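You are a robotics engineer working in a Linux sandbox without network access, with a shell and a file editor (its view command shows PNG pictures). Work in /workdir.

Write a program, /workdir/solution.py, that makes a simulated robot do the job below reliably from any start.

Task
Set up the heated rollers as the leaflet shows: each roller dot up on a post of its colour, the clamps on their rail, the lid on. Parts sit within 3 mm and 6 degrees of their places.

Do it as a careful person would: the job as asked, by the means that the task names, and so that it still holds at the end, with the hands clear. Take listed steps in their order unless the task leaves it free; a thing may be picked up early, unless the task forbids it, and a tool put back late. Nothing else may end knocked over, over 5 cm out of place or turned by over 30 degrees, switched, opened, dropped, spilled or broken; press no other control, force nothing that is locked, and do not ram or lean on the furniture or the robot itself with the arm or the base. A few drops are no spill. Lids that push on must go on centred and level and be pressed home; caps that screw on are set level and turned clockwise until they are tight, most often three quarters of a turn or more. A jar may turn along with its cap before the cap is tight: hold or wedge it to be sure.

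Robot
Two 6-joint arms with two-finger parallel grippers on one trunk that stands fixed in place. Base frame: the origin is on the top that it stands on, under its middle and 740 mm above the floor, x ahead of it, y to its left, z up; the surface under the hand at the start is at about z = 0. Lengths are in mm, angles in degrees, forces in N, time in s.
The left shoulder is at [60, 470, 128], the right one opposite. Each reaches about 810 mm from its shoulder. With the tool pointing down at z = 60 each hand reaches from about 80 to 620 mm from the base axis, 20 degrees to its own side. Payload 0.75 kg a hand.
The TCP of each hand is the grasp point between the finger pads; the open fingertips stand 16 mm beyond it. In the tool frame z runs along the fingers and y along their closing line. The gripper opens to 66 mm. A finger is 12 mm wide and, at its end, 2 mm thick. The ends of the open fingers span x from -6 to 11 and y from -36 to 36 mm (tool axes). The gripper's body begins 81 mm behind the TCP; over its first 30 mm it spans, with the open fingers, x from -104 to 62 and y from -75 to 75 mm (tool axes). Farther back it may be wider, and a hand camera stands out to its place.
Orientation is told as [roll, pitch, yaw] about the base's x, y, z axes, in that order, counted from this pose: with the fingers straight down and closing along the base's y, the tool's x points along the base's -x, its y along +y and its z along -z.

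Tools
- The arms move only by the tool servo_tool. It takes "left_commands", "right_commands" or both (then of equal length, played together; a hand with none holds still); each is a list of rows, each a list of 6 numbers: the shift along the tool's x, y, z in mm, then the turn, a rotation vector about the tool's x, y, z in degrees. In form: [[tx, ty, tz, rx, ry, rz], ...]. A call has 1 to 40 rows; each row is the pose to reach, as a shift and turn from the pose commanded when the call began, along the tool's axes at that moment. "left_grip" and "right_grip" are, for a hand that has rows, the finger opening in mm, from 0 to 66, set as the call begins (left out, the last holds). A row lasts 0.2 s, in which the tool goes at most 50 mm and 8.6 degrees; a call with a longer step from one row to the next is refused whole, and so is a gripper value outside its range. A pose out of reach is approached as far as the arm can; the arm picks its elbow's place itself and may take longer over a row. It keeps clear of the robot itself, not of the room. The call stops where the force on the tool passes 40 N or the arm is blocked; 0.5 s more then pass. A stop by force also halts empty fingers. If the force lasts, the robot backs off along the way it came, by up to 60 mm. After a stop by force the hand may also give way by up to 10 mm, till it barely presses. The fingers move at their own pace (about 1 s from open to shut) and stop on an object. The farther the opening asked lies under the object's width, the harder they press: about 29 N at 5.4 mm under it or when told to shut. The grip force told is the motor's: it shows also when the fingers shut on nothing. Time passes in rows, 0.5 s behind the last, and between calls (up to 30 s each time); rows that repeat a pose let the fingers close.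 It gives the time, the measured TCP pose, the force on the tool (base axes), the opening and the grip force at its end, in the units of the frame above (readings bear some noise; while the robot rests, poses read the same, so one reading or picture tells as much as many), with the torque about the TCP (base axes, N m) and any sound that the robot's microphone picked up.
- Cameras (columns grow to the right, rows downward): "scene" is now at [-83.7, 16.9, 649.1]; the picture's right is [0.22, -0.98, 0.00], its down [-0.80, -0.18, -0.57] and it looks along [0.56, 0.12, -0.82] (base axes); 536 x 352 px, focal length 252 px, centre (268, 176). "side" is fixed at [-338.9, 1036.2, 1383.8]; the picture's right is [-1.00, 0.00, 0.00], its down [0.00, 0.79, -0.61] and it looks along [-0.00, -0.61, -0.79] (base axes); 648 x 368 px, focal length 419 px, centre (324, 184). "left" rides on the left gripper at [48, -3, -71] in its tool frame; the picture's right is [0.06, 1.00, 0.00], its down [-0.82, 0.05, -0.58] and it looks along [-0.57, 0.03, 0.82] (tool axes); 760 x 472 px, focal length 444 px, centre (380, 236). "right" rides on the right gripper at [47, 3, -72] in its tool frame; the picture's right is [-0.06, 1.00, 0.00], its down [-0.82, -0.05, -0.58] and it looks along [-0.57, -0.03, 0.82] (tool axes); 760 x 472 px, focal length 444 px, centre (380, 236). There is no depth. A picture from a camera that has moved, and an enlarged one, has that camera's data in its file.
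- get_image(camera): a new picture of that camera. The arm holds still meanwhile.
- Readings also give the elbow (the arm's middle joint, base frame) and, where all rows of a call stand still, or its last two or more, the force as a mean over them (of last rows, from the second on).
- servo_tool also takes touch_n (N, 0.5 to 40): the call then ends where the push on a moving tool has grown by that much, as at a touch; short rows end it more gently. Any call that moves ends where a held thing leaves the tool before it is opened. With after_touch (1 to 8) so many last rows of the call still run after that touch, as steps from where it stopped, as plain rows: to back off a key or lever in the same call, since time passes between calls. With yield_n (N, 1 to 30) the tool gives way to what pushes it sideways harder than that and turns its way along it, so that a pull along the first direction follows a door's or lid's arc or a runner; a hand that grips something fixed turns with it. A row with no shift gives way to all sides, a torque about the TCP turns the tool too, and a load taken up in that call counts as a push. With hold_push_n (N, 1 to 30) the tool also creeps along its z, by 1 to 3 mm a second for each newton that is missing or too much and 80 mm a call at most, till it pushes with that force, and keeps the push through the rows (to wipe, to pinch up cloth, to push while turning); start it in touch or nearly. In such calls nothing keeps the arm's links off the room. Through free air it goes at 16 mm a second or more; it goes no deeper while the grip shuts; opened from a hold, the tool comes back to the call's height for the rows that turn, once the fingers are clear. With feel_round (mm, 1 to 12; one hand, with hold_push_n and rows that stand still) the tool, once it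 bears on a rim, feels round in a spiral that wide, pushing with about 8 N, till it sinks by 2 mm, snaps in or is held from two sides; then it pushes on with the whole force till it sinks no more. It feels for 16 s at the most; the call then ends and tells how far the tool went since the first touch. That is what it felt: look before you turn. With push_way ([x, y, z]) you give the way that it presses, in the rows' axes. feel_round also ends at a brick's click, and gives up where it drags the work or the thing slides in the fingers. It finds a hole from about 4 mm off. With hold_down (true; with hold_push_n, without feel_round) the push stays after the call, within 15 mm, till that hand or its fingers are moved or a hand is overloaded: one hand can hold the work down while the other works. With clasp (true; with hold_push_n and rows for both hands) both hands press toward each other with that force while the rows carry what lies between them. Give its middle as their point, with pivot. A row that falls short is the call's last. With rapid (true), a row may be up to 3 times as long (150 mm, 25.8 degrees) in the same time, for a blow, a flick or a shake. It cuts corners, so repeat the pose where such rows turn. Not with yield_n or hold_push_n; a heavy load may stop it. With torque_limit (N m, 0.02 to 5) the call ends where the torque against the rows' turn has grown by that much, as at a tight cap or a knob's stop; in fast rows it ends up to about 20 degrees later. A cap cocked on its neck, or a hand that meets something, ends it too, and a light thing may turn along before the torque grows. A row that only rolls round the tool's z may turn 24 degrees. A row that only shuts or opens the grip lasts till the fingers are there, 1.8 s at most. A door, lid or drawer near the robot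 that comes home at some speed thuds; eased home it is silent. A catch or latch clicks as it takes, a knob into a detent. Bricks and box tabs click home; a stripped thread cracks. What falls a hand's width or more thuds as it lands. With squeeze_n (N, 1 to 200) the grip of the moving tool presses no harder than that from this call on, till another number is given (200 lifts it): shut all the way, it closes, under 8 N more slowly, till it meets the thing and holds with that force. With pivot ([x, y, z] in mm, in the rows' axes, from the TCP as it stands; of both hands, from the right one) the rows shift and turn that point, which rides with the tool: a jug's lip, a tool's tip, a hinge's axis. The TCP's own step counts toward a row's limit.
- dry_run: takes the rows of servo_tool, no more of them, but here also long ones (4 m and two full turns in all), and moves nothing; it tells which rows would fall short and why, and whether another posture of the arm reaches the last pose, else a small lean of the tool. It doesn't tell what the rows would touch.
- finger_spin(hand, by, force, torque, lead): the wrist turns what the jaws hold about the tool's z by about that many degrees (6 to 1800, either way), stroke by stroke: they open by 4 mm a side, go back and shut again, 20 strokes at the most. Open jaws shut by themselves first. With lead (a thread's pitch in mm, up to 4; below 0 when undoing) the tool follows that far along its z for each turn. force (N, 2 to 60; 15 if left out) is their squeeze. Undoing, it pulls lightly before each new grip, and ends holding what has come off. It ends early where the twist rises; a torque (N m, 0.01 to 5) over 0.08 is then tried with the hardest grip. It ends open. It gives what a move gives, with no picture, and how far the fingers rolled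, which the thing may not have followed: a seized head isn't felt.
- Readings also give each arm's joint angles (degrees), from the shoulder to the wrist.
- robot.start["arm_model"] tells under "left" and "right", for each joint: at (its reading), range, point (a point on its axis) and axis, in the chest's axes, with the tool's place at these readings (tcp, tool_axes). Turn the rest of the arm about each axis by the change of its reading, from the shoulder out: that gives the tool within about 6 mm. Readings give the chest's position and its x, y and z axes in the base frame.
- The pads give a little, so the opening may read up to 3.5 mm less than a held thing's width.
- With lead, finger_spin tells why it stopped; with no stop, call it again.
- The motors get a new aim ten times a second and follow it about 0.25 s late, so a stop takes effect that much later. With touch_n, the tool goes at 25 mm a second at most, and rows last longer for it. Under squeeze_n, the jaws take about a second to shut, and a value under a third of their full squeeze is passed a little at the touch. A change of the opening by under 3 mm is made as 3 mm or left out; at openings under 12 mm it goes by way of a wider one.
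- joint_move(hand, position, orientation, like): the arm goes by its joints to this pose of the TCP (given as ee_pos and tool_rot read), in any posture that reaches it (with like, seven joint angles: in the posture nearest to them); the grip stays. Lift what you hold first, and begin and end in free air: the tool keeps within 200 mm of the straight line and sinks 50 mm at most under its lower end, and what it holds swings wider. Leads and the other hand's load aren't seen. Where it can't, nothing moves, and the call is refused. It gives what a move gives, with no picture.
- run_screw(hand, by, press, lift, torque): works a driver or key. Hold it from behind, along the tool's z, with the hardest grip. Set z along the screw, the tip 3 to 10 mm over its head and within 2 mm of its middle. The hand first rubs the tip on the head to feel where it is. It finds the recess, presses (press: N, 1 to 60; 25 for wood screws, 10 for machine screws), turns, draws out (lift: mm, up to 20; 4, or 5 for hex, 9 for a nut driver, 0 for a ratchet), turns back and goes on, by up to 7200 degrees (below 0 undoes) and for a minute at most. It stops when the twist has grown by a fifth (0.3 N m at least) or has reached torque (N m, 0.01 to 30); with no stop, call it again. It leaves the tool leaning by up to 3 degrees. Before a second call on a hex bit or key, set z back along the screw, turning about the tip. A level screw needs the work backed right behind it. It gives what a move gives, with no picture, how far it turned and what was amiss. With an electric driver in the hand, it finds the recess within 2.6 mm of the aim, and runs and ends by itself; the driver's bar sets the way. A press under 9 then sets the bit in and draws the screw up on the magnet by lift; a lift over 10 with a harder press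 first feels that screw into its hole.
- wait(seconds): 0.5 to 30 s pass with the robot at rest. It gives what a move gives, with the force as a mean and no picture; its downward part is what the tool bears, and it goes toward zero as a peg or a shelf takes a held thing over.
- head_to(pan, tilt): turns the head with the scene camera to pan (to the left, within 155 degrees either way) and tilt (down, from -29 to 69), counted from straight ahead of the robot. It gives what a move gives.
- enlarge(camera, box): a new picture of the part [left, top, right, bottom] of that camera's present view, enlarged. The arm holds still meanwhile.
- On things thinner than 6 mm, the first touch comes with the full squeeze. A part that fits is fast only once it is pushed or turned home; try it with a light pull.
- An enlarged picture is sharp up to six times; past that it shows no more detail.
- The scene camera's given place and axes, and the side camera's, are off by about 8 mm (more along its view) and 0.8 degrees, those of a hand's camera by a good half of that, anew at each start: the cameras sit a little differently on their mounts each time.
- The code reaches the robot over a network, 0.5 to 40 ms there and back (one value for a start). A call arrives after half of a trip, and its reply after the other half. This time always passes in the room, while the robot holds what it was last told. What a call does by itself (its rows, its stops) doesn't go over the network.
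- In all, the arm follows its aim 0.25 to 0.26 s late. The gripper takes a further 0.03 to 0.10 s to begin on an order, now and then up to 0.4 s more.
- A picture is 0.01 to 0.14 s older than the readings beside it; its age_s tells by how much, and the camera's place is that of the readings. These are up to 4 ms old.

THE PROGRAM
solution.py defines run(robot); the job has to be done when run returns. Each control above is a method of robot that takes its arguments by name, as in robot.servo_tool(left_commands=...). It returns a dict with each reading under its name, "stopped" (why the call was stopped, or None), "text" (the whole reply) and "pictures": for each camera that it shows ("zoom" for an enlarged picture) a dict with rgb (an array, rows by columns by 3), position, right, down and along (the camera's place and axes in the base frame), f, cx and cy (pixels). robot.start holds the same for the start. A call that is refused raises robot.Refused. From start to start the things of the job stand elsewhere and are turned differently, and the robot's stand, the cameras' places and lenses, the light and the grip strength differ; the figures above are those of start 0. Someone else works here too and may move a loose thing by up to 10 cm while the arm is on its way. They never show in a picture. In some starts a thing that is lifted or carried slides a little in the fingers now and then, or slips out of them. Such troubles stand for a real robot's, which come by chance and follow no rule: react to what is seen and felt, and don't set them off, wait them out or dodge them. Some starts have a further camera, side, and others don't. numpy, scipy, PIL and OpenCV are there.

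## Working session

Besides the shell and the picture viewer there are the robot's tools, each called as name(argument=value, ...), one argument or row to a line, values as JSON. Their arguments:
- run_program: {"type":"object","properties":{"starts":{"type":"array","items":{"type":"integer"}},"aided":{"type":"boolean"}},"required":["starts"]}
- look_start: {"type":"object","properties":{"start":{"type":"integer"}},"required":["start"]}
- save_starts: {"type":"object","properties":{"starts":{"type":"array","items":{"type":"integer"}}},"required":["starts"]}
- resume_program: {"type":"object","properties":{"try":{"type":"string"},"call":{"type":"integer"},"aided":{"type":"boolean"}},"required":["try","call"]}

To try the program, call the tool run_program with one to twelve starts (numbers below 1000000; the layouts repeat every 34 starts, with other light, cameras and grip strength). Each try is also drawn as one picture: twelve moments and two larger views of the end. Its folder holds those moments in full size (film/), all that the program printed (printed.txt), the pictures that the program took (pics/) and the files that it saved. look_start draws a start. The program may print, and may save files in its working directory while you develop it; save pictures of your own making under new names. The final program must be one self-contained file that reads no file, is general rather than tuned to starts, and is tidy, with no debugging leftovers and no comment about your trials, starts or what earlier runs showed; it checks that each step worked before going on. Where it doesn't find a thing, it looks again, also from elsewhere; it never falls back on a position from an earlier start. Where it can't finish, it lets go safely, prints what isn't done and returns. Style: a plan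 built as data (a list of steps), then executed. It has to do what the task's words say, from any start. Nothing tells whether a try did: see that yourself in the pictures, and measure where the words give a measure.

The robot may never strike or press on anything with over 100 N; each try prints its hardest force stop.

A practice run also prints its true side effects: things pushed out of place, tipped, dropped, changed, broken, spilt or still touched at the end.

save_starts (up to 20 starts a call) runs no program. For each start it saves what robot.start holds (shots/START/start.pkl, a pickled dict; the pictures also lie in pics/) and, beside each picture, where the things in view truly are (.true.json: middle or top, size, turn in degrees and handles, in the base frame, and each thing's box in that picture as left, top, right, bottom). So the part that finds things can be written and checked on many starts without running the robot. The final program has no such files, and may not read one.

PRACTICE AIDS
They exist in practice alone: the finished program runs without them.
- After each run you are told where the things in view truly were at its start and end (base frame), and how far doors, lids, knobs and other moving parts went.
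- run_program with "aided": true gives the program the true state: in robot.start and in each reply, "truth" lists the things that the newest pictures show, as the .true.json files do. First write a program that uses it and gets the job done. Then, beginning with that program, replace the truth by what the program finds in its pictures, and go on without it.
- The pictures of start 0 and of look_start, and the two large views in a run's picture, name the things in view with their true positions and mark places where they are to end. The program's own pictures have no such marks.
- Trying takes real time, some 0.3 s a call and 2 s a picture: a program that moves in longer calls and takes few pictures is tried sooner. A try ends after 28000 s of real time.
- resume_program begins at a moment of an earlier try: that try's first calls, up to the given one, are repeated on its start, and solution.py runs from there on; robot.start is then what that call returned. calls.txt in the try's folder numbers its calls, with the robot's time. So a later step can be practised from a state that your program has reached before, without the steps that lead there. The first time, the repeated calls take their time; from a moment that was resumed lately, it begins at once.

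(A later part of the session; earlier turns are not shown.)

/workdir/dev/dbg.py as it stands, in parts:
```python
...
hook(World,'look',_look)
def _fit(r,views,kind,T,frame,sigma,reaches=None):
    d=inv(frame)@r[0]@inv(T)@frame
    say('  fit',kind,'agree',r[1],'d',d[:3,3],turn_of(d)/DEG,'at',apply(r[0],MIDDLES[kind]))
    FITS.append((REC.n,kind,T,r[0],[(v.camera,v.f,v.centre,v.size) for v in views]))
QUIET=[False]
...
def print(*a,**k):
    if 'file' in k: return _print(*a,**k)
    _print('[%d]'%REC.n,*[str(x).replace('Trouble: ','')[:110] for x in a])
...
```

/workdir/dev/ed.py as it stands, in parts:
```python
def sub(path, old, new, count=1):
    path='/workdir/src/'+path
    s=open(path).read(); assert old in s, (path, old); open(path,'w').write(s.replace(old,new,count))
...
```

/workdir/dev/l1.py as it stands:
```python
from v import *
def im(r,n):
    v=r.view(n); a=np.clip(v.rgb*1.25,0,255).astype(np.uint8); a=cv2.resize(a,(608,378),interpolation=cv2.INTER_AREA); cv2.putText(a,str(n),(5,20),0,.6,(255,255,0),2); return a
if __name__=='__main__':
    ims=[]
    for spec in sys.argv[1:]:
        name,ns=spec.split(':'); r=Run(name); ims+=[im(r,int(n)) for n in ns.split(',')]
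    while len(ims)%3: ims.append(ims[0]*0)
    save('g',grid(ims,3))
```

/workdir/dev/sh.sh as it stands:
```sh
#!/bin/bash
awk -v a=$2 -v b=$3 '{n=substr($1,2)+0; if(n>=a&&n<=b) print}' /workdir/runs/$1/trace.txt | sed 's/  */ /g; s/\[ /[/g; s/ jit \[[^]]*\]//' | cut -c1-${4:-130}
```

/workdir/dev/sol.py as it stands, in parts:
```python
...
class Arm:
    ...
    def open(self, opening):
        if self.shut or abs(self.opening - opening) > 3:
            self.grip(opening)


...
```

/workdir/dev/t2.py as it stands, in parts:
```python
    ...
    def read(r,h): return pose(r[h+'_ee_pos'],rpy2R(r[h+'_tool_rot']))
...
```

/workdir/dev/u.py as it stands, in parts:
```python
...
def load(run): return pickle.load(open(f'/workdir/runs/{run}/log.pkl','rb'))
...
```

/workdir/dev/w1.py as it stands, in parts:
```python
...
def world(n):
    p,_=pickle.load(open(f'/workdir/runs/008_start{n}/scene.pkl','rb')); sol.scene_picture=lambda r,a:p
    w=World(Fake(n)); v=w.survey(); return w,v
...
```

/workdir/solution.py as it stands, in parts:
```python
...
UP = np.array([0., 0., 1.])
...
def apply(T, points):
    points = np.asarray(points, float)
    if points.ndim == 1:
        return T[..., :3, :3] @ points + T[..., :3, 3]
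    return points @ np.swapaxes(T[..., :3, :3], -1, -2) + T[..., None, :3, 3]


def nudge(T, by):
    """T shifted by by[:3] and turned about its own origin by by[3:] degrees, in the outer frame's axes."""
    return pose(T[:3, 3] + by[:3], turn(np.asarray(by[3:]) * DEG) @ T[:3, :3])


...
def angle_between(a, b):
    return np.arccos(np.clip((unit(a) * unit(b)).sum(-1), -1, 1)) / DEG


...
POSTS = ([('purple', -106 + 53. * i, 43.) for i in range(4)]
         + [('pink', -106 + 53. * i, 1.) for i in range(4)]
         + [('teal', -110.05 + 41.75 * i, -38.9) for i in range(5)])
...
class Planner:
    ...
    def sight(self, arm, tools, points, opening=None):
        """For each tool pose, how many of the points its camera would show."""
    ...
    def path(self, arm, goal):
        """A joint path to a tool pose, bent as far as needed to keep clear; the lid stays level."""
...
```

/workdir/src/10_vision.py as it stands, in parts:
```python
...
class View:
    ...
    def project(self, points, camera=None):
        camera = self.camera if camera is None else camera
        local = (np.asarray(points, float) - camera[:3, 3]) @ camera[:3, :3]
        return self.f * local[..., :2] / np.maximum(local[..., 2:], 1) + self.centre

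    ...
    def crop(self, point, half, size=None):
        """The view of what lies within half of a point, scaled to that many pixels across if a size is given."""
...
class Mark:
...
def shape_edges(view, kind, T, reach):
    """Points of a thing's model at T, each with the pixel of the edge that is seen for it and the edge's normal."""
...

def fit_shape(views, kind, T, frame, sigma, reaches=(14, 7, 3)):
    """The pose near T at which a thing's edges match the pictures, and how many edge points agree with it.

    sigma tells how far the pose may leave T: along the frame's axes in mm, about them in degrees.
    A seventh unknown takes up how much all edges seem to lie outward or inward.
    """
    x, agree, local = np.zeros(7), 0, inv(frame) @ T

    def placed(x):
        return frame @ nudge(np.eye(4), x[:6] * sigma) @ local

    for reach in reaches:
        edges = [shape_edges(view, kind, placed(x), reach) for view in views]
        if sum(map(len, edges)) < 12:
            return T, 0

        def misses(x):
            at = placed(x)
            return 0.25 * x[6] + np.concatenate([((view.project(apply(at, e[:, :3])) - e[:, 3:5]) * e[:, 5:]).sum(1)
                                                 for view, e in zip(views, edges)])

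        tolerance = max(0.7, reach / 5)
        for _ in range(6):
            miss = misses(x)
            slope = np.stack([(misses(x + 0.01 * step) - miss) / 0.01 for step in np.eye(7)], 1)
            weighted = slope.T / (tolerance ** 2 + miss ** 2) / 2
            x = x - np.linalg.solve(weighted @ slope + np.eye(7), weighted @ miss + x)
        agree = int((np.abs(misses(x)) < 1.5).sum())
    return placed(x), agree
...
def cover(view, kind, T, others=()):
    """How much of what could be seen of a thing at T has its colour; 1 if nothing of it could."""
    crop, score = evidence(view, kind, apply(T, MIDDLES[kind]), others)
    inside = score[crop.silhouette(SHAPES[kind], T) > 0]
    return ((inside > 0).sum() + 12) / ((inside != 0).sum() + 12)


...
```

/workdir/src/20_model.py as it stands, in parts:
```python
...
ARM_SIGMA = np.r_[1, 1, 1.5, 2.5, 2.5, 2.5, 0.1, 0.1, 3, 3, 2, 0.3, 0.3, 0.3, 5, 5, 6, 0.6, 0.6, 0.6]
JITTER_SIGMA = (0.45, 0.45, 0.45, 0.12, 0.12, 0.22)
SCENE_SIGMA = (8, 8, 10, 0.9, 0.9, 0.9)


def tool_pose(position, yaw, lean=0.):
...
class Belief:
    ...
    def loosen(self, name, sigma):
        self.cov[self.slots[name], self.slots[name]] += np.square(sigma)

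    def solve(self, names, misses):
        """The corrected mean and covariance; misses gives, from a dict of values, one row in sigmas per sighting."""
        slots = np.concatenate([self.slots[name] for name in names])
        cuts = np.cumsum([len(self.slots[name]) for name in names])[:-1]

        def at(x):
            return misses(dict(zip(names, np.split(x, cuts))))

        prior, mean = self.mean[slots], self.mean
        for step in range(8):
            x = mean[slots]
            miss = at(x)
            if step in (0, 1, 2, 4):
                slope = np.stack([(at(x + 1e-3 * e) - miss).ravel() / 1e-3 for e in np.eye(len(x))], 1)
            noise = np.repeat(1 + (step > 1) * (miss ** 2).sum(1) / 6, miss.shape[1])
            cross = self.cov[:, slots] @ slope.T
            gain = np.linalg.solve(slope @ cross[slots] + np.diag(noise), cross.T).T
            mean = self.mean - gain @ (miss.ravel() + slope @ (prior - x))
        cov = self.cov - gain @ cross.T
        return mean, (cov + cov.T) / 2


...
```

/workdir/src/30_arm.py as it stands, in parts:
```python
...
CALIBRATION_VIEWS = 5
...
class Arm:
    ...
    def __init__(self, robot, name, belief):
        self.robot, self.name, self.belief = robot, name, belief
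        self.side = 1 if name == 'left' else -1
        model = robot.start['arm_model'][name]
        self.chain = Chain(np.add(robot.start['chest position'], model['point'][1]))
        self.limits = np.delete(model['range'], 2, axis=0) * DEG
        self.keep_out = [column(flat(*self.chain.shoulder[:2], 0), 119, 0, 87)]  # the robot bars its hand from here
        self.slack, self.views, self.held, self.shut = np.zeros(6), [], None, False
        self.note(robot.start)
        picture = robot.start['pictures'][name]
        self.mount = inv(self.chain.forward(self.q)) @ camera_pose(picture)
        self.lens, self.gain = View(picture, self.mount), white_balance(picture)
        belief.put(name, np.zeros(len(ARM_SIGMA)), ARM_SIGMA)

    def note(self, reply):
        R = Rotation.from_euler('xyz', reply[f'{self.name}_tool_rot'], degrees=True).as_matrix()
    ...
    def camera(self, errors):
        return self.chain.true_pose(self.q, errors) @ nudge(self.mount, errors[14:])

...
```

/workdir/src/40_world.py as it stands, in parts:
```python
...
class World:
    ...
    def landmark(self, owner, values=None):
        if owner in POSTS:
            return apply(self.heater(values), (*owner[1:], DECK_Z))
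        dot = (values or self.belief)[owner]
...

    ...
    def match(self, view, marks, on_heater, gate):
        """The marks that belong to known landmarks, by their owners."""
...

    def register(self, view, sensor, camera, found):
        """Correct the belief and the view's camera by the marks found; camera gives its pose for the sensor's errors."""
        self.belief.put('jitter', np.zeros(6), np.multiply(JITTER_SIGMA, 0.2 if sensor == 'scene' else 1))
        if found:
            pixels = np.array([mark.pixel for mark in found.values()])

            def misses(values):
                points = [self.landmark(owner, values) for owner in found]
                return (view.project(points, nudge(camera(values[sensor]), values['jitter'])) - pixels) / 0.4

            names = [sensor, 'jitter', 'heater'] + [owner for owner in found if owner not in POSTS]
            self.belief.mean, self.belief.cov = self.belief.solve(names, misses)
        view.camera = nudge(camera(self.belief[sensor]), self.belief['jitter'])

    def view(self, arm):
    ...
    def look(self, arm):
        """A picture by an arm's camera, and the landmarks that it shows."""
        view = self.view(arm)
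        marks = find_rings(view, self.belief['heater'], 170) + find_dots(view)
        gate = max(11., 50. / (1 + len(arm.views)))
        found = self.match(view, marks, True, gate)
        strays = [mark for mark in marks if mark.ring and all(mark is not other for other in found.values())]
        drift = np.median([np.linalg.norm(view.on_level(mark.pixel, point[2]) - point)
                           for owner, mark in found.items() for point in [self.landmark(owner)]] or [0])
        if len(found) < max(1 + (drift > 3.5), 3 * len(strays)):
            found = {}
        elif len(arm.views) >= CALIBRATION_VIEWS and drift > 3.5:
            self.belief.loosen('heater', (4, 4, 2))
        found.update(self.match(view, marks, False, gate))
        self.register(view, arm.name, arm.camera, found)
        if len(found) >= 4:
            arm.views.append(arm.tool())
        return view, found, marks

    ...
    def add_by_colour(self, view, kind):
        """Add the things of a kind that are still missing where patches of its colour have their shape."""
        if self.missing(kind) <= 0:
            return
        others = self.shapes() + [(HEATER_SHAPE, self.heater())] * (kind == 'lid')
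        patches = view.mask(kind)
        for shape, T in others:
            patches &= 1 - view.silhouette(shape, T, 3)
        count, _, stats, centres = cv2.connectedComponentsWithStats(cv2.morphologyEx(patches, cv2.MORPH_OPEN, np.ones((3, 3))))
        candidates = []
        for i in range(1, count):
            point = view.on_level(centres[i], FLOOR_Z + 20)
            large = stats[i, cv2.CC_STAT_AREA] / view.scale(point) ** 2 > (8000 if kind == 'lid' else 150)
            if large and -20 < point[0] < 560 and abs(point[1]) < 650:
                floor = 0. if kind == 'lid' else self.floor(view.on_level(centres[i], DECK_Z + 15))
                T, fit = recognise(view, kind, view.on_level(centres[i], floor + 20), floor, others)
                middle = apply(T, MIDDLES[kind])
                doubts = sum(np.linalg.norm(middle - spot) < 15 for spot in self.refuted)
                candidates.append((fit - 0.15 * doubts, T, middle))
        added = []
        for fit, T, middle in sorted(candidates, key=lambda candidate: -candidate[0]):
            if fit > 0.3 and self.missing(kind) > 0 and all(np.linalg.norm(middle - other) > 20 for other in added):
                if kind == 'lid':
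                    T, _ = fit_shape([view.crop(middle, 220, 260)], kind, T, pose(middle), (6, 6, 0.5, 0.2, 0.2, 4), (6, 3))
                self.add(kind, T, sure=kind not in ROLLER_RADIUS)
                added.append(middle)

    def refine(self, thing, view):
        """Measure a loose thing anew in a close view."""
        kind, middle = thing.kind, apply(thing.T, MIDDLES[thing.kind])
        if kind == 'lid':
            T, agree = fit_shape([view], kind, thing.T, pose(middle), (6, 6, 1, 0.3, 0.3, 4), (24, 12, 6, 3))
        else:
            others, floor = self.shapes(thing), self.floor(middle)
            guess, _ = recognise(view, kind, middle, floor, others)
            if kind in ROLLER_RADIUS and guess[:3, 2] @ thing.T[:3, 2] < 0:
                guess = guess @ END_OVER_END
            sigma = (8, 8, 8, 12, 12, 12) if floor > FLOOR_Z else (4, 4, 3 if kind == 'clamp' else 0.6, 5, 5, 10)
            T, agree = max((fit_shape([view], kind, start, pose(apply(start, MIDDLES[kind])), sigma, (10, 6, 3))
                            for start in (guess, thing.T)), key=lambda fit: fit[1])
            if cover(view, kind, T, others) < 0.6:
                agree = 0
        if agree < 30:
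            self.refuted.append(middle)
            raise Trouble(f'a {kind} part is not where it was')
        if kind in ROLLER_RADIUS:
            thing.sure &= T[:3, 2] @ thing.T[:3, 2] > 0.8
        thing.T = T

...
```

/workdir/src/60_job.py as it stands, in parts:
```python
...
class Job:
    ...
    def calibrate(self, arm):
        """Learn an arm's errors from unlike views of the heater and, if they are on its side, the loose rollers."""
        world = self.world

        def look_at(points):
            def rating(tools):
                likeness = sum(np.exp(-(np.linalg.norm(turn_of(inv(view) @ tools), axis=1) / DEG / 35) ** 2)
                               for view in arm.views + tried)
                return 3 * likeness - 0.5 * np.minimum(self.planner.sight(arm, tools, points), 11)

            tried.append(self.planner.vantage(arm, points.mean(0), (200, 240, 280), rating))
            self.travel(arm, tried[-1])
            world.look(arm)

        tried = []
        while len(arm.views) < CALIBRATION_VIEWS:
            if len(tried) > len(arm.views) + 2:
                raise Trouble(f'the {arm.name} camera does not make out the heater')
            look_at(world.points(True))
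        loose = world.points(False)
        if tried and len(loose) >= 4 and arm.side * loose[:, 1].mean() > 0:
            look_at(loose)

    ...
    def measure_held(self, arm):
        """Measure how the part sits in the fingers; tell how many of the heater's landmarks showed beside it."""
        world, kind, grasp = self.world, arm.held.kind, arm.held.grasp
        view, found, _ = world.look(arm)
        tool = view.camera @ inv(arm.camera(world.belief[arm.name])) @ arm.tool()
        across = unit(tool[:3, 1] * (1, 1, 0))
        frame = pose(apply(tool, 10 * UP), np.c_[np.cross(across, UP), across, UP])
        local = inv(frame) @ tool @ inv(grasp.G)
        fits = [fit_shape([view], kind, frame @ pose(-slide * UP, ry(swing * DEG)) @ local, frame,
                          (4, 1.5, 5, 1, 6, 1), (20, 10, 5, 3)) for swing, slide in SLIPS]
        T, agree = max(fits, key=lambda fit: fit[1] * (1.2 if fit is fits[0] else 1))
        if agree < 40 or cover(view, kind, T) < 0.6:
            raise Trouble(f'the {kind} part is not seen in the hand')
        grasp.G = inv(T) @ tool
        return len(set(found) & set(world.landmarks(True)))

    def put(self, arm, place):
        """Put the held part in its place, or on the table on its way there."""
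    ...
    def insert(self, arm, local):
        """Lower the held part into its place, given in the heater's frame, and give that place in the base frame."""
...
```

```bash
cd /workdir && for s in "39 490 560" "43 478 492" "45 345 357"; do set -- $s; echo == $1; sh dev/sh.sh 026_start$1 $2 $3 120; done; grep -h GAPES runs/026*/trace.txt | awk '{print $4, $NF}' | tr '\n' ';'
```

```text
== 39
[496 799s] fit lid agree 128 d [1.3 2.6 -0.1] [-0. 0.1 -1.4] at [372.7 410.2 52.4]
[496 799s] SURVEY H [308.9 111.2 18.7] missing {} scene [10.3 -3.6 1.5 -0.3 0.6 -0.8] [('lid', array([372.6, 410.2, -0.1
[496 799s] PICK ('lid', 0.0, 0.0) l at [372.6 410.2 -0.1] lean 0 w 13.6
[497 804s] travel l [132. 273.7 159.5] lean 60 q [-105. -3. 127. 39. 103. -139.] miss [1. -0.2 -0. ]
[498 806s] grip 37.6 -> 37.3 0.1
[499 806s] look l marks 0 found 0 heater 0 res 0.0/0.0 H [308.9 111.2 18.7]
[499 806s] fit lid agree 77 d [-0.8 -0.2 2.4] [0.2 0.1 -0.8] at [371.9 410. 54.8]
[499 806s] PICK ('lid', 0.0, 0.0) l at [371.7 410.2 2.3] lean 0 w 13.6
[500 814s] glide l z126 miss [-0.4 -1.9 3.2] rot [0. -0.2 -0.1] F [0.6 -0.3 2.1]
[501 814s] cover 0.94
[502 816s] glide l z108 miss [0.9 0.6 -0.8] rot [0. -0.2 -0.1] F [0.7 -0.3 1.4]
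[503 817s] grip 0 -> 13.6 31.5
[504 819s] TROUBLE a lid part has slipped out of the fingers
[505 820s] grip 12.0 -> 12.0 0.0
[514 823s] fit lid agree 133 d [0.5 2.6 -0. ] [-0.1 0. 0.6] at [363.5 418.7 52.5]
[514 823s] SURVEY H [308.9 111.2 18.7] missing {} scene [10.3 -3.6 1.5 -0.3 0.6 -0.9] [('lid', array([363.5, 418.7, -0. 
[514 823s] PICK ('lid', 0.0, 0.0) l at [363.5 418.7 -0. ] lean 25 w 13.6
[515 829s] travel l [122.8 282.2 159.6] lean 60 q [-107. -4. 129. 37. 104. -140.] miss [-0. 2.2 -1.3]
[516 830s] grip 37.6 -> 38.0 0.0
[517 830s] look l marks 0 found 0 heater 0 res 0.0/0.0 H [308.9 111.2 18.7]
[517 830s] fit lid agree 79 d [0. -0.3 2.3] [0.3 0.1 -0.8] at [363.5 418.4 54.8]
[517 830s] PICK ('lid', 0.0, 0.0) l at [363.4 418.6 2.3] lean 25 w 13.6
[519 840s] glide l z124 miss [2. -0.9 2.2] rot [0.2 -0.5 -0.2] F [1.2 -0.2 1.9]
[520 841s] glide l z124 miss [-0.3 -0.2 -1.3] rot [-0.1 -0.1 0.1] F [1.3 -0.8 1.5]
[521 841s] cover 0.93
[522 843s] glide l z106 miss [0.2 -0.3 0.5] rot [-0.1 -0.2 0.1] F [1.2 -0.2 1.8]
[523 844s] grip 0 -> 13.6 31.7
[524 846s] TROUBLE a lid part has slipped out of the fingers
[525 846s] grip 12.0 -> 12.0 0.1
[534 850s] fit lid agree 135 d [0.3 2.5 -0. ] [-0. 0.1 -2. ] at [362.2 423.5 52.5]
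[534 850s] SURVEY H [308.9 111.2 18.7] missing {} scene [10.2 -3.6 1.4 -0.3 0.6 -0.9] [('lid', array([362.1, 423.5, -0. 
[534 850s] PICK ('lid', 0.0, 0.0) l at [362.1 423.5 -0. ] lean 5 w 13.6
[535 855s] travel l [220.4 284.6 142.9] lean 60 q [-83. 2. 125. 43. 97. -136.] miss [-0.7 0.1 -1.8]
[536 856s] grip 37.6 -> 38.0 0.1
[537 856s] look l marks 0 found 0 heater 0 res 0.0/0.0 H [308.9 111.2 18.7]
[537 856s] fit lid agree 100 d [-0.1 -0.9 2.5] [0.2 0.1 -0.4] at [362.1 422.6 55. ]
[537 856s] PICK ('lid', 0.0, 0.0) l at [361.9 422.7 2.5] lean 5 w 13.6
[539 866s] glide l z126 miss [0.9 0.4 3.9] rot [0.4 0. -0.2] F [-0.1 -1.2 1.7]
[540 866s] cover 0.87
[541 868s] glide l z108 miss [-0. 0.5 -1.2] rot [0.4 0. -0.1] F [0.3 -1.2 2.6]
[542 869s] grip 0 -> 13.6 30.9
[543 871s] glide l z239 miss [-1. 1.6 -1.1] rot [0.2 0.1 0.1] F [-0.8 0. -4.8]
[546 872s] fit lid agree 125 d [-0.2 0.7 -1. ] [-0.1 0.1 0.4] at [360.5 422.7 185.4]
[546 872s] PUT ('lid', 0.0, 0.0) home [312.2 112.3 143.9] lean 5
[546 872s] PATH room 25 ends 60 25 fold 65
[548 880s] travel l [312.2 112.3 238.9] lean 5 q [-53. 18. 65. -4. 99. -68.] miss [0.6 -1.8 -4.2]
[549 881s] glide l z221 miss [0.7 -1. -1.8] rot [0.1 -0. 0.2] F [3.4 -4.8 -0.9]
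[550 883s] glide l z196 miss [0.4 -0.6 1.5] rot [-0.2 -0.1 -0.1] F [2.7 -3.9 -1.6]
[551 884s] glide l z166 miss [-0.4 0.9 1.3] rot [-0.2 0.1 -0.2] F [-0.9 0.4 -2.1]
[552 888s] glide l z141 miss [0.4 1.1 5.3] rot [-0.8 -0.2 0.2] F [-2.2 3.7 -0.6]
[553 889s] glide l z143 miss [0.1 -0.3 3.5] rot [0. -0.1 0. ] F [-0.8 0.4 7.4]
[554 890s] relax [313.3 111.1 146.5] F [2.2 -3.5 -1.9]
[555 892s] grip 37.6 -> 37.5 0.0
[556 893s] glide l z196 miss [-0.8 1.3 3.6] rot [-0.5 -0.4 -0.2] F [-0.1 -0.2 -3.1]
[557 895s] travel l [145.6 68. 206.8] lean 0 q [-78. 9. 81. 0. 89. -74.] miss [-0.5 0.4 4.8]
[558 895s] GAPES False [0. 0. 0. 0. 0. 0. 0. 0. 0. 0. 0. 0. 0. 0. 0.] depth 0.02
[559 899s] travel l [254.1 305.5 148.7] lean 40 q [-14. -33. 145. -43. 55. 87.] miss [1.3 1. 1. ]
[560 899s] GAPES False [0. 0. 0. 0. 0. 0. 0. 0. 0. 0. 0. 0. 0. 0. 0.] depth 0.03
== 43
[478 769s] look l marks 1 found 1 heater 1 res 0.0/0.0 H [304.5 42.1 87.6]
[478 769s] cover 0.84
[478 769s] fit clamp agree 131 d [0.4 0.1 -0.9] [0.4 1. 0.5] at [261.4 151.3 97.2]
[479 770s] glide l z123 miss [-1.8 -0.1 -1.6] rot [0. 0.4 0.1] F [2.6 -3.5 0.1]
[480 772s] glide l z123 miss [0.7 -0.7 0.8] rot [-0.3 -0.5 -0.1] F [0.4 -2.1 -1.6]
[481 773s] glide l z123 miss [0.7 -0.8 0.8] rot [-0.3 -0.5 -0.1] F [-0.5 0.9 -0.4]
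[482 774s] glide l z123 miss [-0.9 0.6 0.5] rot [0.1 0. -0.1] F [-1.8 0.8 -0.2]
[483 776s] glide l z101 miss [4.2 -1.4 8. ] rot [-1.4 -0.8 0.7] F [2.6 -0.8 13.2]
[484 792s] FEEL ['ouch: [3.1, 1.8, -3.4]'] [273.3 152.6 105.3] F [4.3 -1.4 7. ]
[485 794s] glide l z153 miss [-5.4 2.3 -7.1] rot [1.1 1. -0.3] F [-0.6 -1.3 -1.7]
[486 795s] glide l z126 miss [-4.4 -2.7 0.9] rot [-0.4 0. -0.5] F [0.3 -1. 1.7]
[487 795s] look l marks 1 found 1 heater 1 res 0.0/0.0 H [304.6 42.1 87.6]
[487 795s] cover 0.81
[487 795s] fit clamp agree 161 d [0.2 -0. 1.8] [-0.3 18.9 -0.1] at [253. 150.1 102.4]
[487 795s] TROUBLE the clamp part has turned in the fingers
[488 798s] glide l z181 miss [-1.4 0.1 0.5] rot [-0. 0.3 0.2] F [-0.5 -0.1 -1.6]
== 45
[345 509s] travel r [167.2 -3.8 173.3] lean 10 q [79. 33. 53. -7. 102. -13.] miss [-0.9 0.3 0.6]
[346 509s] look r marks 3 found 3 heater 3 res 0.0/0.1 H [272.5 41.3 -174.7]
[346 509s] cover 0.80
[346 509s] fit clamp agree 87 d [-0.9 -0.1 1.2] [0. -6.6 0.2] at [166.6 -8. 148.7]
[347 512s] glide r z122 miss [0.1 0.3 -3.2] rot [-0.2 -0.1 0. ] F [1.3 9.8 0.9]
[348 512s] look r marks 2 found 2 heater 2 res 0.1/0.1 H [272.5 41.4 -174.7]
[348 512s] cover 0.87
[348 512s] fit clamp agree 89 d [-0.3 0.1 -0.8] [-0. -0.7 -0.3] at [165.6 15.7 94.3]
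[349 514s] glide r z98 miss [0.4 0.3 11.2] rot [0.8 -0.5 -0.1] F [0.9 5.2 13.3]
[350 530s] FEEL ['ouch: [0.4, 4.7, -4.4]'] [165.4 28.7 104.9] F [0.7 2.1 6.2]
[351 532s] glide r z150 miss [0.1 1. -10.5] rot [-1. 0.2 -0.1] F [-1.1 -2.7 -0.7]
[352 534s] glide r z123 miss [-2.8 -0.6 -4.1] rot [-0.6 -0. 0. ] F [0.8 5. -0.9]
[353 534s] look r marks 2 found 2 heater 2 res 0.1/0.1 H [272.5 41.4 -174.7]
[353 534s] cover 0.82
[353 534s] fit clamp agree 110 d [1.2 0.2 -1.6] [-0.1 19.2 0.4] at [162.6 11. 94.8]
[353 534s] TROUBLE the clamp part has turned in the fingers
[354 536s] glide r z182 miss [-2.4 -7.5 5.6] rot [1.2 0. -0.3] F [0.4 -0.9 -1.3]
False 0.02;False 0.04;False 0.03;False 0.05;False 0.02;False 0.03;False 0.05;False 0.03;False 0.06;False 0.05;False 0.06;False 0.05;False 0.03;False 0.04;False 0.00;False 0.03;False 0.03;False 0.03;
```

```bash
cd /workdir && grep -c . runs/026_start39/trace.txt; grep -h "TROUBLE\|SLIP\|SOUND" runs/026_start39/trace.txt | cut -c1-140; sh dev/sh.sh 026_start43 60 75 170 | cut -c1-150; sh dev/sh.sh 026_start52 30 45 170| cut -c1-150; cd dev;  python l1.py 026_start43:59 026_start52:28 026_start37:294
```

```text
690
[92 166s]   SLIP (-38, 0) first 106
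[504 819s] TROUBLE a lid part has slipped out of the fingers
[524 846s] TROUBLE a lid part has slipped out of the fingers
[60 94s] glide r z152 miss [-0.5 0.1 0.4] rot [-0. -0.1 0.1] F [0.7 0.1 -2.6]
[69 98s] fit lid agree 110 d [-1. -3.9 -0. ] [-0.3 0.1 -0.8] at [320.8 356.9 52.5]
[69 98s] SURVEY H [308.4 40. 87.1] missing {} scene [-6.1 -0.4 -1.3 -0.3 0. 0.2] [('clamp', array([92. , -189.6, 2. ])), ('clamp', array([347.1, -384.
[69 98s] PICK ('purple', -53.0, 43.0) r at [281.2 -269.3 2. ] lean 0 w 33.0
[70 103s] travel r [283.2 -267.4 111. ] lean 0 q [44. -5. 120. -4. 67. 2.] miss [3.5 0.6 0.6]
[71 103s] look r marks 4 found 4 heater 0 res 0.0/0.0 H [308.5 39.9 87.1]
[71 103s] PICK ('purple', -53.0, 43.0) r at [280.2 -268.5 2.5] lean 0 w 33.0
[72 105s] glide r z89 miss [-0.3 -1.1 1.3] rot [-0.2 -0.1 -0.2] F [-0.4 0.1 1.1]
[73 105s] cover 0.85
[74 107s] glide r z61 miss [0.2 0.1 -0.1] rot [0. -0.1 -0.1] F [-0.3 0.3 1.6]
[75 108s] grip 0 -> 31.6 24.5
[36 62s] fit lid agree 122 d [-0.4 -1.9 0.2] [0.1 -0. -1.2] at [370.3 398.8 52.7]
[36 62s] SURVEY H [223.3 72.8 134.8] missing {} scene [-6.7 1.8 -9.4 -0.1 0.9 0.9] [('clamp', array([127.1, -316.8, 2. ])), ('clamp', array([289.7, -3
[36 62s] PICK ('purple', -106.0, 43.0) r at [406.3 -343.8 2. ] lean 0 w 33.0
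[37 67s] travel r [409. -343.1 111. ] lean 0 q [20. 5. 107. 4. 66. 4.] miss [-3.3 -0.4 0.3]
[38 67s] look r marks 2 found 2 heater 0 res 0.0/0.0 H [223.5 72.9 134.8]
[38 67s] PICK ('purple', -106.0, 43.0) r at [405.4 -343.8 2.1] lean 0 w 33.0
[39 69s] glide r z89 miss [1. 0.8 -0.5] rot [-0.2 -0. 0. ] F [0.3 0.9 1.6]
[40 69s] cover 0.86
[41 71s] glide r z61 miss [-1.9 0.8 -0.1] rot [0.2 0. 0.5] F [0.8 0.5 1.6]
[42 72s] glide r z61 miss [-0.1 -0.4 -1.4] rot [-0.2 0.2 0.5] F [-3.3 -1.9 -0.2]
[43 73s] grip 0 -> 30.4 33.3
[44 75s] glide r z140 miss [-0.5 0. -1.7] rot [-0. 0.3 0.5] F [0.1 0.5 -3.8]
[44 75s] PUT ('purple', -106.0, 43.0) home [269.5 -29.4 105.8] lean 0
[45 79s] travel r [299.8 -47. 205.8] lean 0 q [61. 25. 58. 4. 94. -0.] miss [-4.5 -0.5 2.9]
```

View /workdir/dev/g.png

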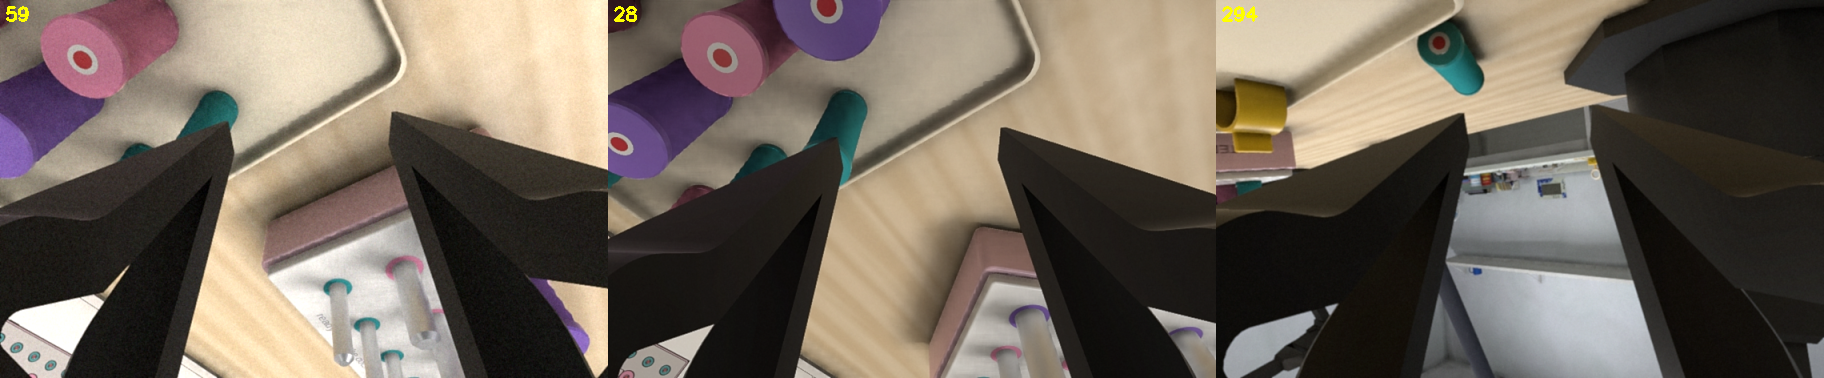

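```bash
cd /workdir/dev && python - <<'E'
import pickle
log,_=pickle.load(open('/workdir/runs/026_start39/log.pkl','rb'))
for n in (504,524):
    name,k,r=log[n-1]; print(name,len(k['left_commands']),k['left_commands'][-1]); print('\n'.join(l for l in r['text'].split('\n') if 'right' not in l)[:900])
E
cd ..; grep -c "slipped out" runs/02*/trace.txt | grep -v ":0"; grep "slipped out" runs/02*/trace.txt | awk '{print $1,$5}' | tr '\n' ' '
```

```text
servo_tool 10 [0.963, -1.174, -143.768, -0.679, -1.935, 0.181]
time_s: 819.4
left_ee_pos: [372.7, 408.9, 206.5]
left_tool_rot: [-0.1, 0.1, -31.2]
left_force: [-1.1, -1.0, -0.7]
left_torque: [-0.01, -0.02, -0.01]
left_gripper_width: 0.0
left_grasp_force: 22.8
left_joint angles: [11.0, -7.4, 0.0, 102.5, 0.0, 85.0, -20.2]
left_elbow: [80.0, 466.2, 433.0]
left joints allow a turn about the tool's z of: [150.0, -190.0]
chest position: [0.1, 0.1, 128.0]
chest axes: [[1.0, 0.0, 0.0], [0.0, 1.0, 0.0], [0.0, 0.0, 1.0]]
head pan, tilt: [0.1, 56.1]
stopped in row 7 (left hand): the held thing left the tool; the commanded pose is now the measured one
servo_tool 10 [59.552, -4.723, -128.979, -0.55, -1.728, 0.196]
time_s: 845.5
left_ee_pos: [366.4, 414.9, 204.1]
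left_tool_rot: [-2.5, 24.7, -33.4]
left_force: [-0.6, -0.1, -2.5]
left_torque: [-0.05, -0.06, 0.02]
left_gripper_width: 0.0
left_grasp_force: 23.9
left_joint angles: [13.8, 6.7, 0.0, 89.8, -6.0, 107.7, -19.7]
left_elbow: [150.9, 448.0, 419.1]
left joints allow a turn about the tool's z of: [150.0, -190.0]
chest position: [0.1, 0.1, 128.0]
chest axes: [[1.0, 0.0, 0.0], [0.0, 1.0, 0.0], [0.0, 0.0, 1.0]]
head pan, tilt: [0.1, 56.1]
stopped in row 7 (left hand): the held thing left the tool; the commanded pose is now the measured one
runs/021_start2/trace.txt:1
runs/026_start39/trace.txt:2
runs/026_start47/trace.txt:1
runs/021_start2/trace.txt:[31 purple runs/026_start39/trace.txt:[504 lid runs/026_start39/trace.txt:[524 lid runs/026_start47/trace.txt:[98 purple 
```

```bash
cd /workdir; grep -B4 "slipped out" runs/0*/trace.txt | grep -v "026_start39" | cut -c6-150 | sed 's/trace.txt//; s/  */ /g'; ls runs | wc -l; cd dev; python - <<'E'
import pickle,glob
for f in sorted(glob.glob('/workdir/runs/0*/log.pkl')):
    try: log=pickle.load(open(f,'rb'))[0]
    except Exception as e: continue
    for i,c in enumerate(log):
        r=c[2] if len(c)>2 else None
        if isinstance(r,dict) and 'left the tool' in str(r.get('stopped')):
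            arm='left' if 'left_commands' in c[1] else 'right'
            print(f.split('/')[-2],i+1,r['stopped'][:20],len(c[1][arm+'_commands']),r[arm+'_ee_pos'],c[1][arm+'_commands'][-1][:3])
E
```

```text
018_start3/-[34 59s] grip 0 -> 13.5 24.3
018_start3/-[35 60s] glide l z187 miss [ 1.5 -0.3 -4.2] rot [ 0.6 0.7 -0.5] F [-0.1 0. -4.9]
018_start3/-[38 62s] fit lid agree 103 d [-1.2 1.1 0.3] [ 0. -0.7 -0.1] at [409.8 236.3 129.9]
018_start3/-[38 62s] PUT ('lid', 0.0, 0.0) home [332.7 -35.5 145.5] lean 30
018_start3/:[39 66s] TROUBLE a lid part has slipped out of the fingers

021_start2/-[27 45s] glide l z89 miss [-0.9 -1.2 -0.3] rot [ 0.3 -0. -0.1] F [0. 0.3 2. ]
021_start2/-[28 45s] cover 0.89
021_start2/-[29 47s] glide l z61 miss [-1.6 -0.6 -1.7] rot [-0.4 -0. -0.1] F [ 0. -1.2 1.9]
021_start2/-[30 48s] grip 0 -> 31.9 25.0
021_start2/:[31 50s] TROUBLE a purple part has slipped out of the fingers



026_start47/-[94 136s] glide r z90 miss [ 0.4 0.8 -0.1] rot [ 0.1 -0.2 -0.1] F [0.2 0.1 0.2]
026_start47/-[95 136s] cover 0.84
026_start47/-[96 138s] glide r z62 miss [-0.5 -0.1 -0.1] rot [-0.1 -0.2 0.2] F [ 0.7 -0.2 1.4]
026_start47/-[97 139s] grip 0 -> 31.4 32.1
026_start47/:[98 141s] TROUBLE a purple part has slipped out of the fingers
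73
018_start3 39 stopped in row 18 (l 25 [391.7, 16.9, 236.4] [-273.491, -55.731, 71.055]
021_start2 31 stopped in row 6 (le 7 [276.6, -181.4, 130.1] [-64.448, 4.087, -75.99]
026_start39 504 stopped in row 7 (le 10 [372.7, 408.9, 206.5] [0.963, -1.174, -143.768]
026_start39 524 stopped in row 7 (le 10 [366.4, 414.9, 204.1] [59.552, -4.723, -128.979]
026_start47 98 stopped in row 7 (ri 7 [456.9, -333.1, 141.5] [-3.927, -0.265, -92.604]
```

```bash
cd /workdir; sh dev/sh.sh 018_start3 36 200 150 | head -40; ls runs/018_start3 runs/018_start3/film; cat runs/018_start3/printed.txt
```

```text
[38 62s] fit lid agree 103 d [-1.2 1.1 0.3] [0. -0.7 -0.1] at [409.8 236.3 129.9]
[38 62s] PUT ('lid', 0.0, 0.0) home [332.7 -35.5 145.5] lean 30
[39 66s] TROUBLE a lid part has slipped out of the fingers
[40 68s] grip 12.0 -> 12.0 0.0
runs/018_start3:
calls.txt
film
film.png
log.pkl
pics
printed.txt
solution.py
trace.txt

runs/018_start3/film:
00_0s.png
01_4s.png
02_11s.png
03_22s.png
04_29s.png
05_37s.png
06_42s.png
07_48s.png
08_54s.png
09_62s.png
10_68s.png
11_72s.png
[39] a lid part has slipped out of the fingers
[41] Not in place: purple, purple, purple, purple, pink, pink, pink, pink, teal, teal, teal, teal, teal, clamp, cla
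[41] calls 41 sim 72 real 51
```

View /workdir/runs/018_start3/film.png

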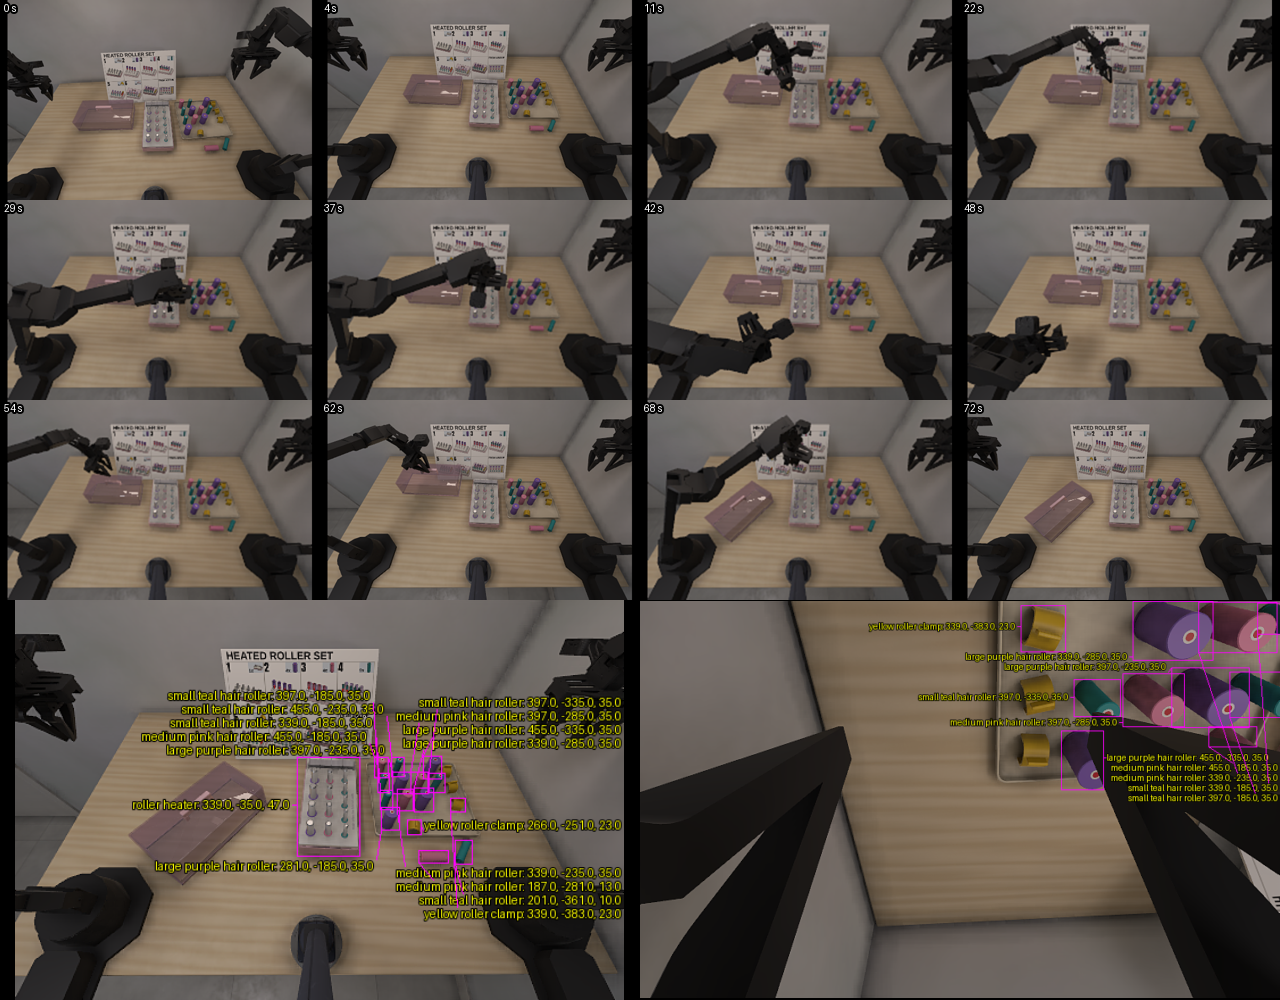

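```bash
cd /workdir && cat dev/ed.py && cp -r src dev/bak/src_026 && python - <<'E'
import sys; sys.path.insert(0,'dev')
from ed import *
sub('src/20_model.py','''    def solve(self, names, misses):
        """The corrected mean and covariance; misses gives, from a dict of values, one row in sigmas per sighting."""
''','''    def correct(self, names, misses, limit):
        """Take in sightings, unless their median miss stays over the limit; tell whether they were taken in.

        misses gives, from a dict of the named values, one row in sigmas for each sighting.
        """
''')
sub('src/20_model.py','''        cov = self.cov - gain @ cross.T
        return mean, (cov + cov.T) / 2
''','''        if np.median(np.linalg.norm(at(mean[slots]), axis=1)) > limit:
            return False
        cov = self.cov - gain @ cross.T
        self.mean, self.cov = mean, (cov + cov.T) / 2
        return True
''')
sub('src/30_arm.py','''        self.slack, self.views, self.held, self.shut = np.zeros(6), [], None, False
''','''        self.slack, self.held, self.shut = np.zeros(6), None, False
''')
sub('src/30_arm.py','''        belief.put(name, np.zeros(len(ARM_SIGMA)), ARM_SIGMA)

''','''        self.forget()

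    def forget(self):
        """Know nothing of the arm's errors; views will list the tool's poses from which they are learnt."""
        self.belief.put(self.name, np.zeros(len(ARM_SIGMA)), ARM_SIGMA)
        self.views = []

    def calibrated(self):
        return len(self.views) >= CALIBRATION_VIEWS

''')
sub('src/40_world.py','''    def register(self, view, sensor, camera, found):
        """Correct the belief and the view's camera by the marks found; camera gives its pose for the sensor's errors."""
        self.belief.put('jitter', np.zeros(6), np.multiply(JITTER_SIGMA, 0.2 if sensor == 'scene' else 1))
        if found:
            pixels = np.array([mark.pixel for mark in found.values()])

            def misses(values):
                points = [self.landmark(owner, values) for owner in found]
                return (view.project(points, nudge(camera(values[sensor]), values['jitter'])) - pixels) / 0.4

            names = [sensor, 'jitter', 'heater'] + [owner for owner in found if owner not in POSTS]
            self.belief.mean, self.belief.cov = self.belief.solve(names, misses)
        view.camera = nudge(camera(self.belief[sensor]), self.belief['jitter'])
''','''    def register(self, view, sensor, camera, found, limit=np.inf):
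        """Correct the belief and the view's camera by the marks found, if they fit within limit pixels.

        camera gives the camera's pose for the sensor's errors.  The marks that were used are returned.
        """
        self.belief.put('jitter', np.zeros(6), np.multiply(JITTER_SIGMA, 0.2 if sensor == 'scene' else 1))
        pixels = np.array([mark.pixel for mark in found.values()])

        def misses(values):
            points = [self.landmark(owner, values) for owner in found]
            return (view.project(points, nudge(camera(values[sensor]), values['jitter'])) - pixels) / PIXEL_SIGMA

        names = [sensor, 'jitter', 'heater'] + [owner for owner in found if owner not in POSTS]
        used = found if found and self.belief.correct(names, misses, limit / PIXEL_SIGMA) else {}
        view.camera = nudge(camera(self.belief[sensor]), self.belief['jitter'])
        return used
''')
sub('src/40_world.py','''        if len(found) < max(1 + (drift > 3.5), 3 * len(strays)):
            found = {}
        elif len(arm.views) >= CALIBRATION_VIEWS and drift > 3.5:
            self.belief.loosen('heater', (4, 4, 2))
        found.update(self.match(view, marks, False, gate))
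        self.register(view, arm.name, arm.camera, found)
''','''        if len(found) < max(1 + (drift > 3.5) if arm.calibrated() else 4, 3 * len(strays)):
            found = {}
        elif arm.calibrated() and drift > 3.5:
            self.belief.loosen('heater', (4, 4, 2))
        if found or arm.calibrated():
            found.update(self.match(view, marks, False, gate))
        found = self.register(view, arm.name, arm.camera, found, np.inf if arm.calibrated() else 0.6)
''')
sub('src/20_model.py','''SCENE_SIGMA = (8, 8, 10, 0.9, 0.9, 0.9)
''','''SCENE_SIGMA = (8, 8, 10, 0.9, 0.9, 0.9)
PIXEL_SIGMA = 0.4
''')
sub('src/40_world.py','''            if cover(view, kind, T, others) < 0.6:''','''            if cover(view, kind, T, others) < 0.5:''')
sub('src/60_job.py','''                return 3 * likeness - 0.5 * np.minimum(self.planner.sight(arm, tools, points), 11)
''','''                slant = angle_between(apply(tools, arm.mount[:3, 3]) - points.mean(0), UP)
                return (3 * likeness + (np.maximum(slant - 30, 0) / 10 / (1 + len(arm.views))) ** 2
                        - 0.5 * np.minimum(self.planner.sight(arm, tools, points), 11))
''')
sub('src/60_job.py','''        while len(arm.views) < CALIBRATION_VIEWS:
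            if len(tried) > len(arm.views) + 2:
''','''        while not arm.calibrated():
            if len(tried) > len(arm.views) + 2:
                arm.forget()
                world.belief.loosen('heater', (4, 4, 2))
''')
sub('src/60_job.py','''        """Learn an arm's errors from unlike views of the heater and, if they are on its side, the loose rollers."""
''','''        """Learn an arm's errors from unlike views of the heater and, if they are on its side, the loose rollers.

        The first views are steep, as the rows of posts are easily mixed up in a flat one.
        """
''')
sub('src/60_job.py','''        if agree < 40 or cover(view, kind, T) < 0.6:''','''        if agree < 30 or cover(view, kind, T) < 0.6:''')
# one view per fit
sub('src/10_vision.py','''def fit_shape(views, kind, T, frame, sigma, reaches=(14, 7, 3)):
    """The pose near T at which a thing's edges match the pictures, and how many edge points agree with it.

    sigma tells how far the pose may leave T: along the frame's axes in mm, about them in degrees.
''','''def fit_shape(view, kind, T, frame, sigma, reaches):
    """The pose near T at which a thing's edges match the picture, and how many edge points agree with it.

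    sigma tells how far the pose may leave T: along the frame's axes in mm, about them in degrees.
    reaches tells how far, in pixels, edges are sought in each round.
''')
sub('src/10_vision.py','''        edges = [shape_edges(view, kind, placed(x), reach) for view in views]
        if sum(map(len, edges)) < 12:
            return T, 0

        def misses(x):
            at = placed(x)
            return 0.25 * x[6] + np.concatenate([((view.project(apply(at, e[:, :3])) - e[:, 3:5]) * e[:, 5:]).sum(1)
                                                 for view, e in zip(views, edges)])
''','''        points, pixels, normals = np.split(shape_edges(view, kind, placed(x), reach), (3, 5), axis=1)
        if len(points) < 12:
            return T, 0

        def misses(x):
            return 0.25 * x[6] + ((view.project(apply(placed(x), points)) - pixels) * normals).sum(1)
''')
sub('src/40_world.py',"fit_shape([view.crop(middle, 220, 260)],","fit_shape(view.crop(middle, 220, 260),")
import re
for f in ('src/40_world.py','src/60_job.py'):
    s=open(f).read().replace('fit_shape([view],','fit_shape(view,'); open(f,'w').write(s)
s=open('dev/dbg.py').read()
s=s.replace("def _fit(r,views,kind","def _fit(r,view,kind").replace("for v in views]))","for v in [view]]))")
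open('dev/dbg.py','w').write(s)
E
grep -n "fit_shape\|least_squares" src/* | cut -c1-150; ./build.sh; awk 'length>120 {print FILENAME": "FNR": "length}' src/*; python -m pyflakes solution.py 2>&1 | head
```

```text
def sub(path, old, new, count=1):
    path='/workdir/src/'+path
    s=open(path).read(); assert old in s, (path, old); open(path,'w').write(s.replace(old,new,count))
def between(path, start, end, new):
    """replace from start up to (not including) end"""
    path='/workdir/src/'+path
    s=open(path).read(); i=s.index(start); j=s.index(end,i+1) if end else len(s); open(path,'w').write(s[:i]+new+s[j:])
src/00_head.py:13:from scipy.optimize import least_squares
src/10_vision.py:280:def fit_shape(views, kind, T, frame, sigma, reaches=(14, 7, 3)):
src/40_world.py:203:                    T, _ = fit_shape([view.crop(middle, 220, 260)], kind, T, pose(middle), (6, 6, 0.5, 0.2, 0.2, 4), (6, 3))
src/40_world.py:211:            T, agree = fit_shape([view], kind, thing.T, pose(middle), (6, 6, 1, 0.3, 0.3, 4), (24, 12, 6, 3))
src/40_world.py:218:            T, agree = max((fit_shape([view], kind, start, pose(apply(start, MIDDLES[kind])), sigma, (10, 6, 3))
src/40_world.py:232:        T, agree = fit_shape([view], kind, seat, seat, (2, 2, 0.2, 0.3, 0.3, 3), (6, 3))
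src/60_job.py:212:        fits = [fit_shape([view], kind, frame @ pose(-slide * UP, ry(swing * DEG)) @ local, frame,
src/60_job.py:249:        seen, agree = fit_shape([view], 'lid', T, bar, (15, 2, 2, 0.1, 3, 0.5), (24, 12, 6, 3))
src/00_head.py: 154: 126
src/10_vision.py: 115: 121
src/10_vision.py: 205: 123
src/10_vision.py: 235: 123
src/30_arm.py: 121: 121
src/40_world.py: 100: 121
src/40_world.py: 163: 129
src/40_world.py: 188: 127
src/40_world.py: 203: 124
src/50_plan.py: 94: 125
src/50_plan.py: 193: 124
src/60_job.py: 131: 124
python3.13: No module named pyflakesTraceback (most recent call last):
  File "<stdin>", line 3, in <module>
  File "/workdir/dev/ed.py", line 3, in sub
    s=open(path).read(); assert old in s, (path, old); open(path,'w').write(s.replace(old,new,count))
      ~~~~^^^^^^
FileNotFoundError: [Errno 2] No such file or directory: '/workdir/src/src/20_model.py'
```

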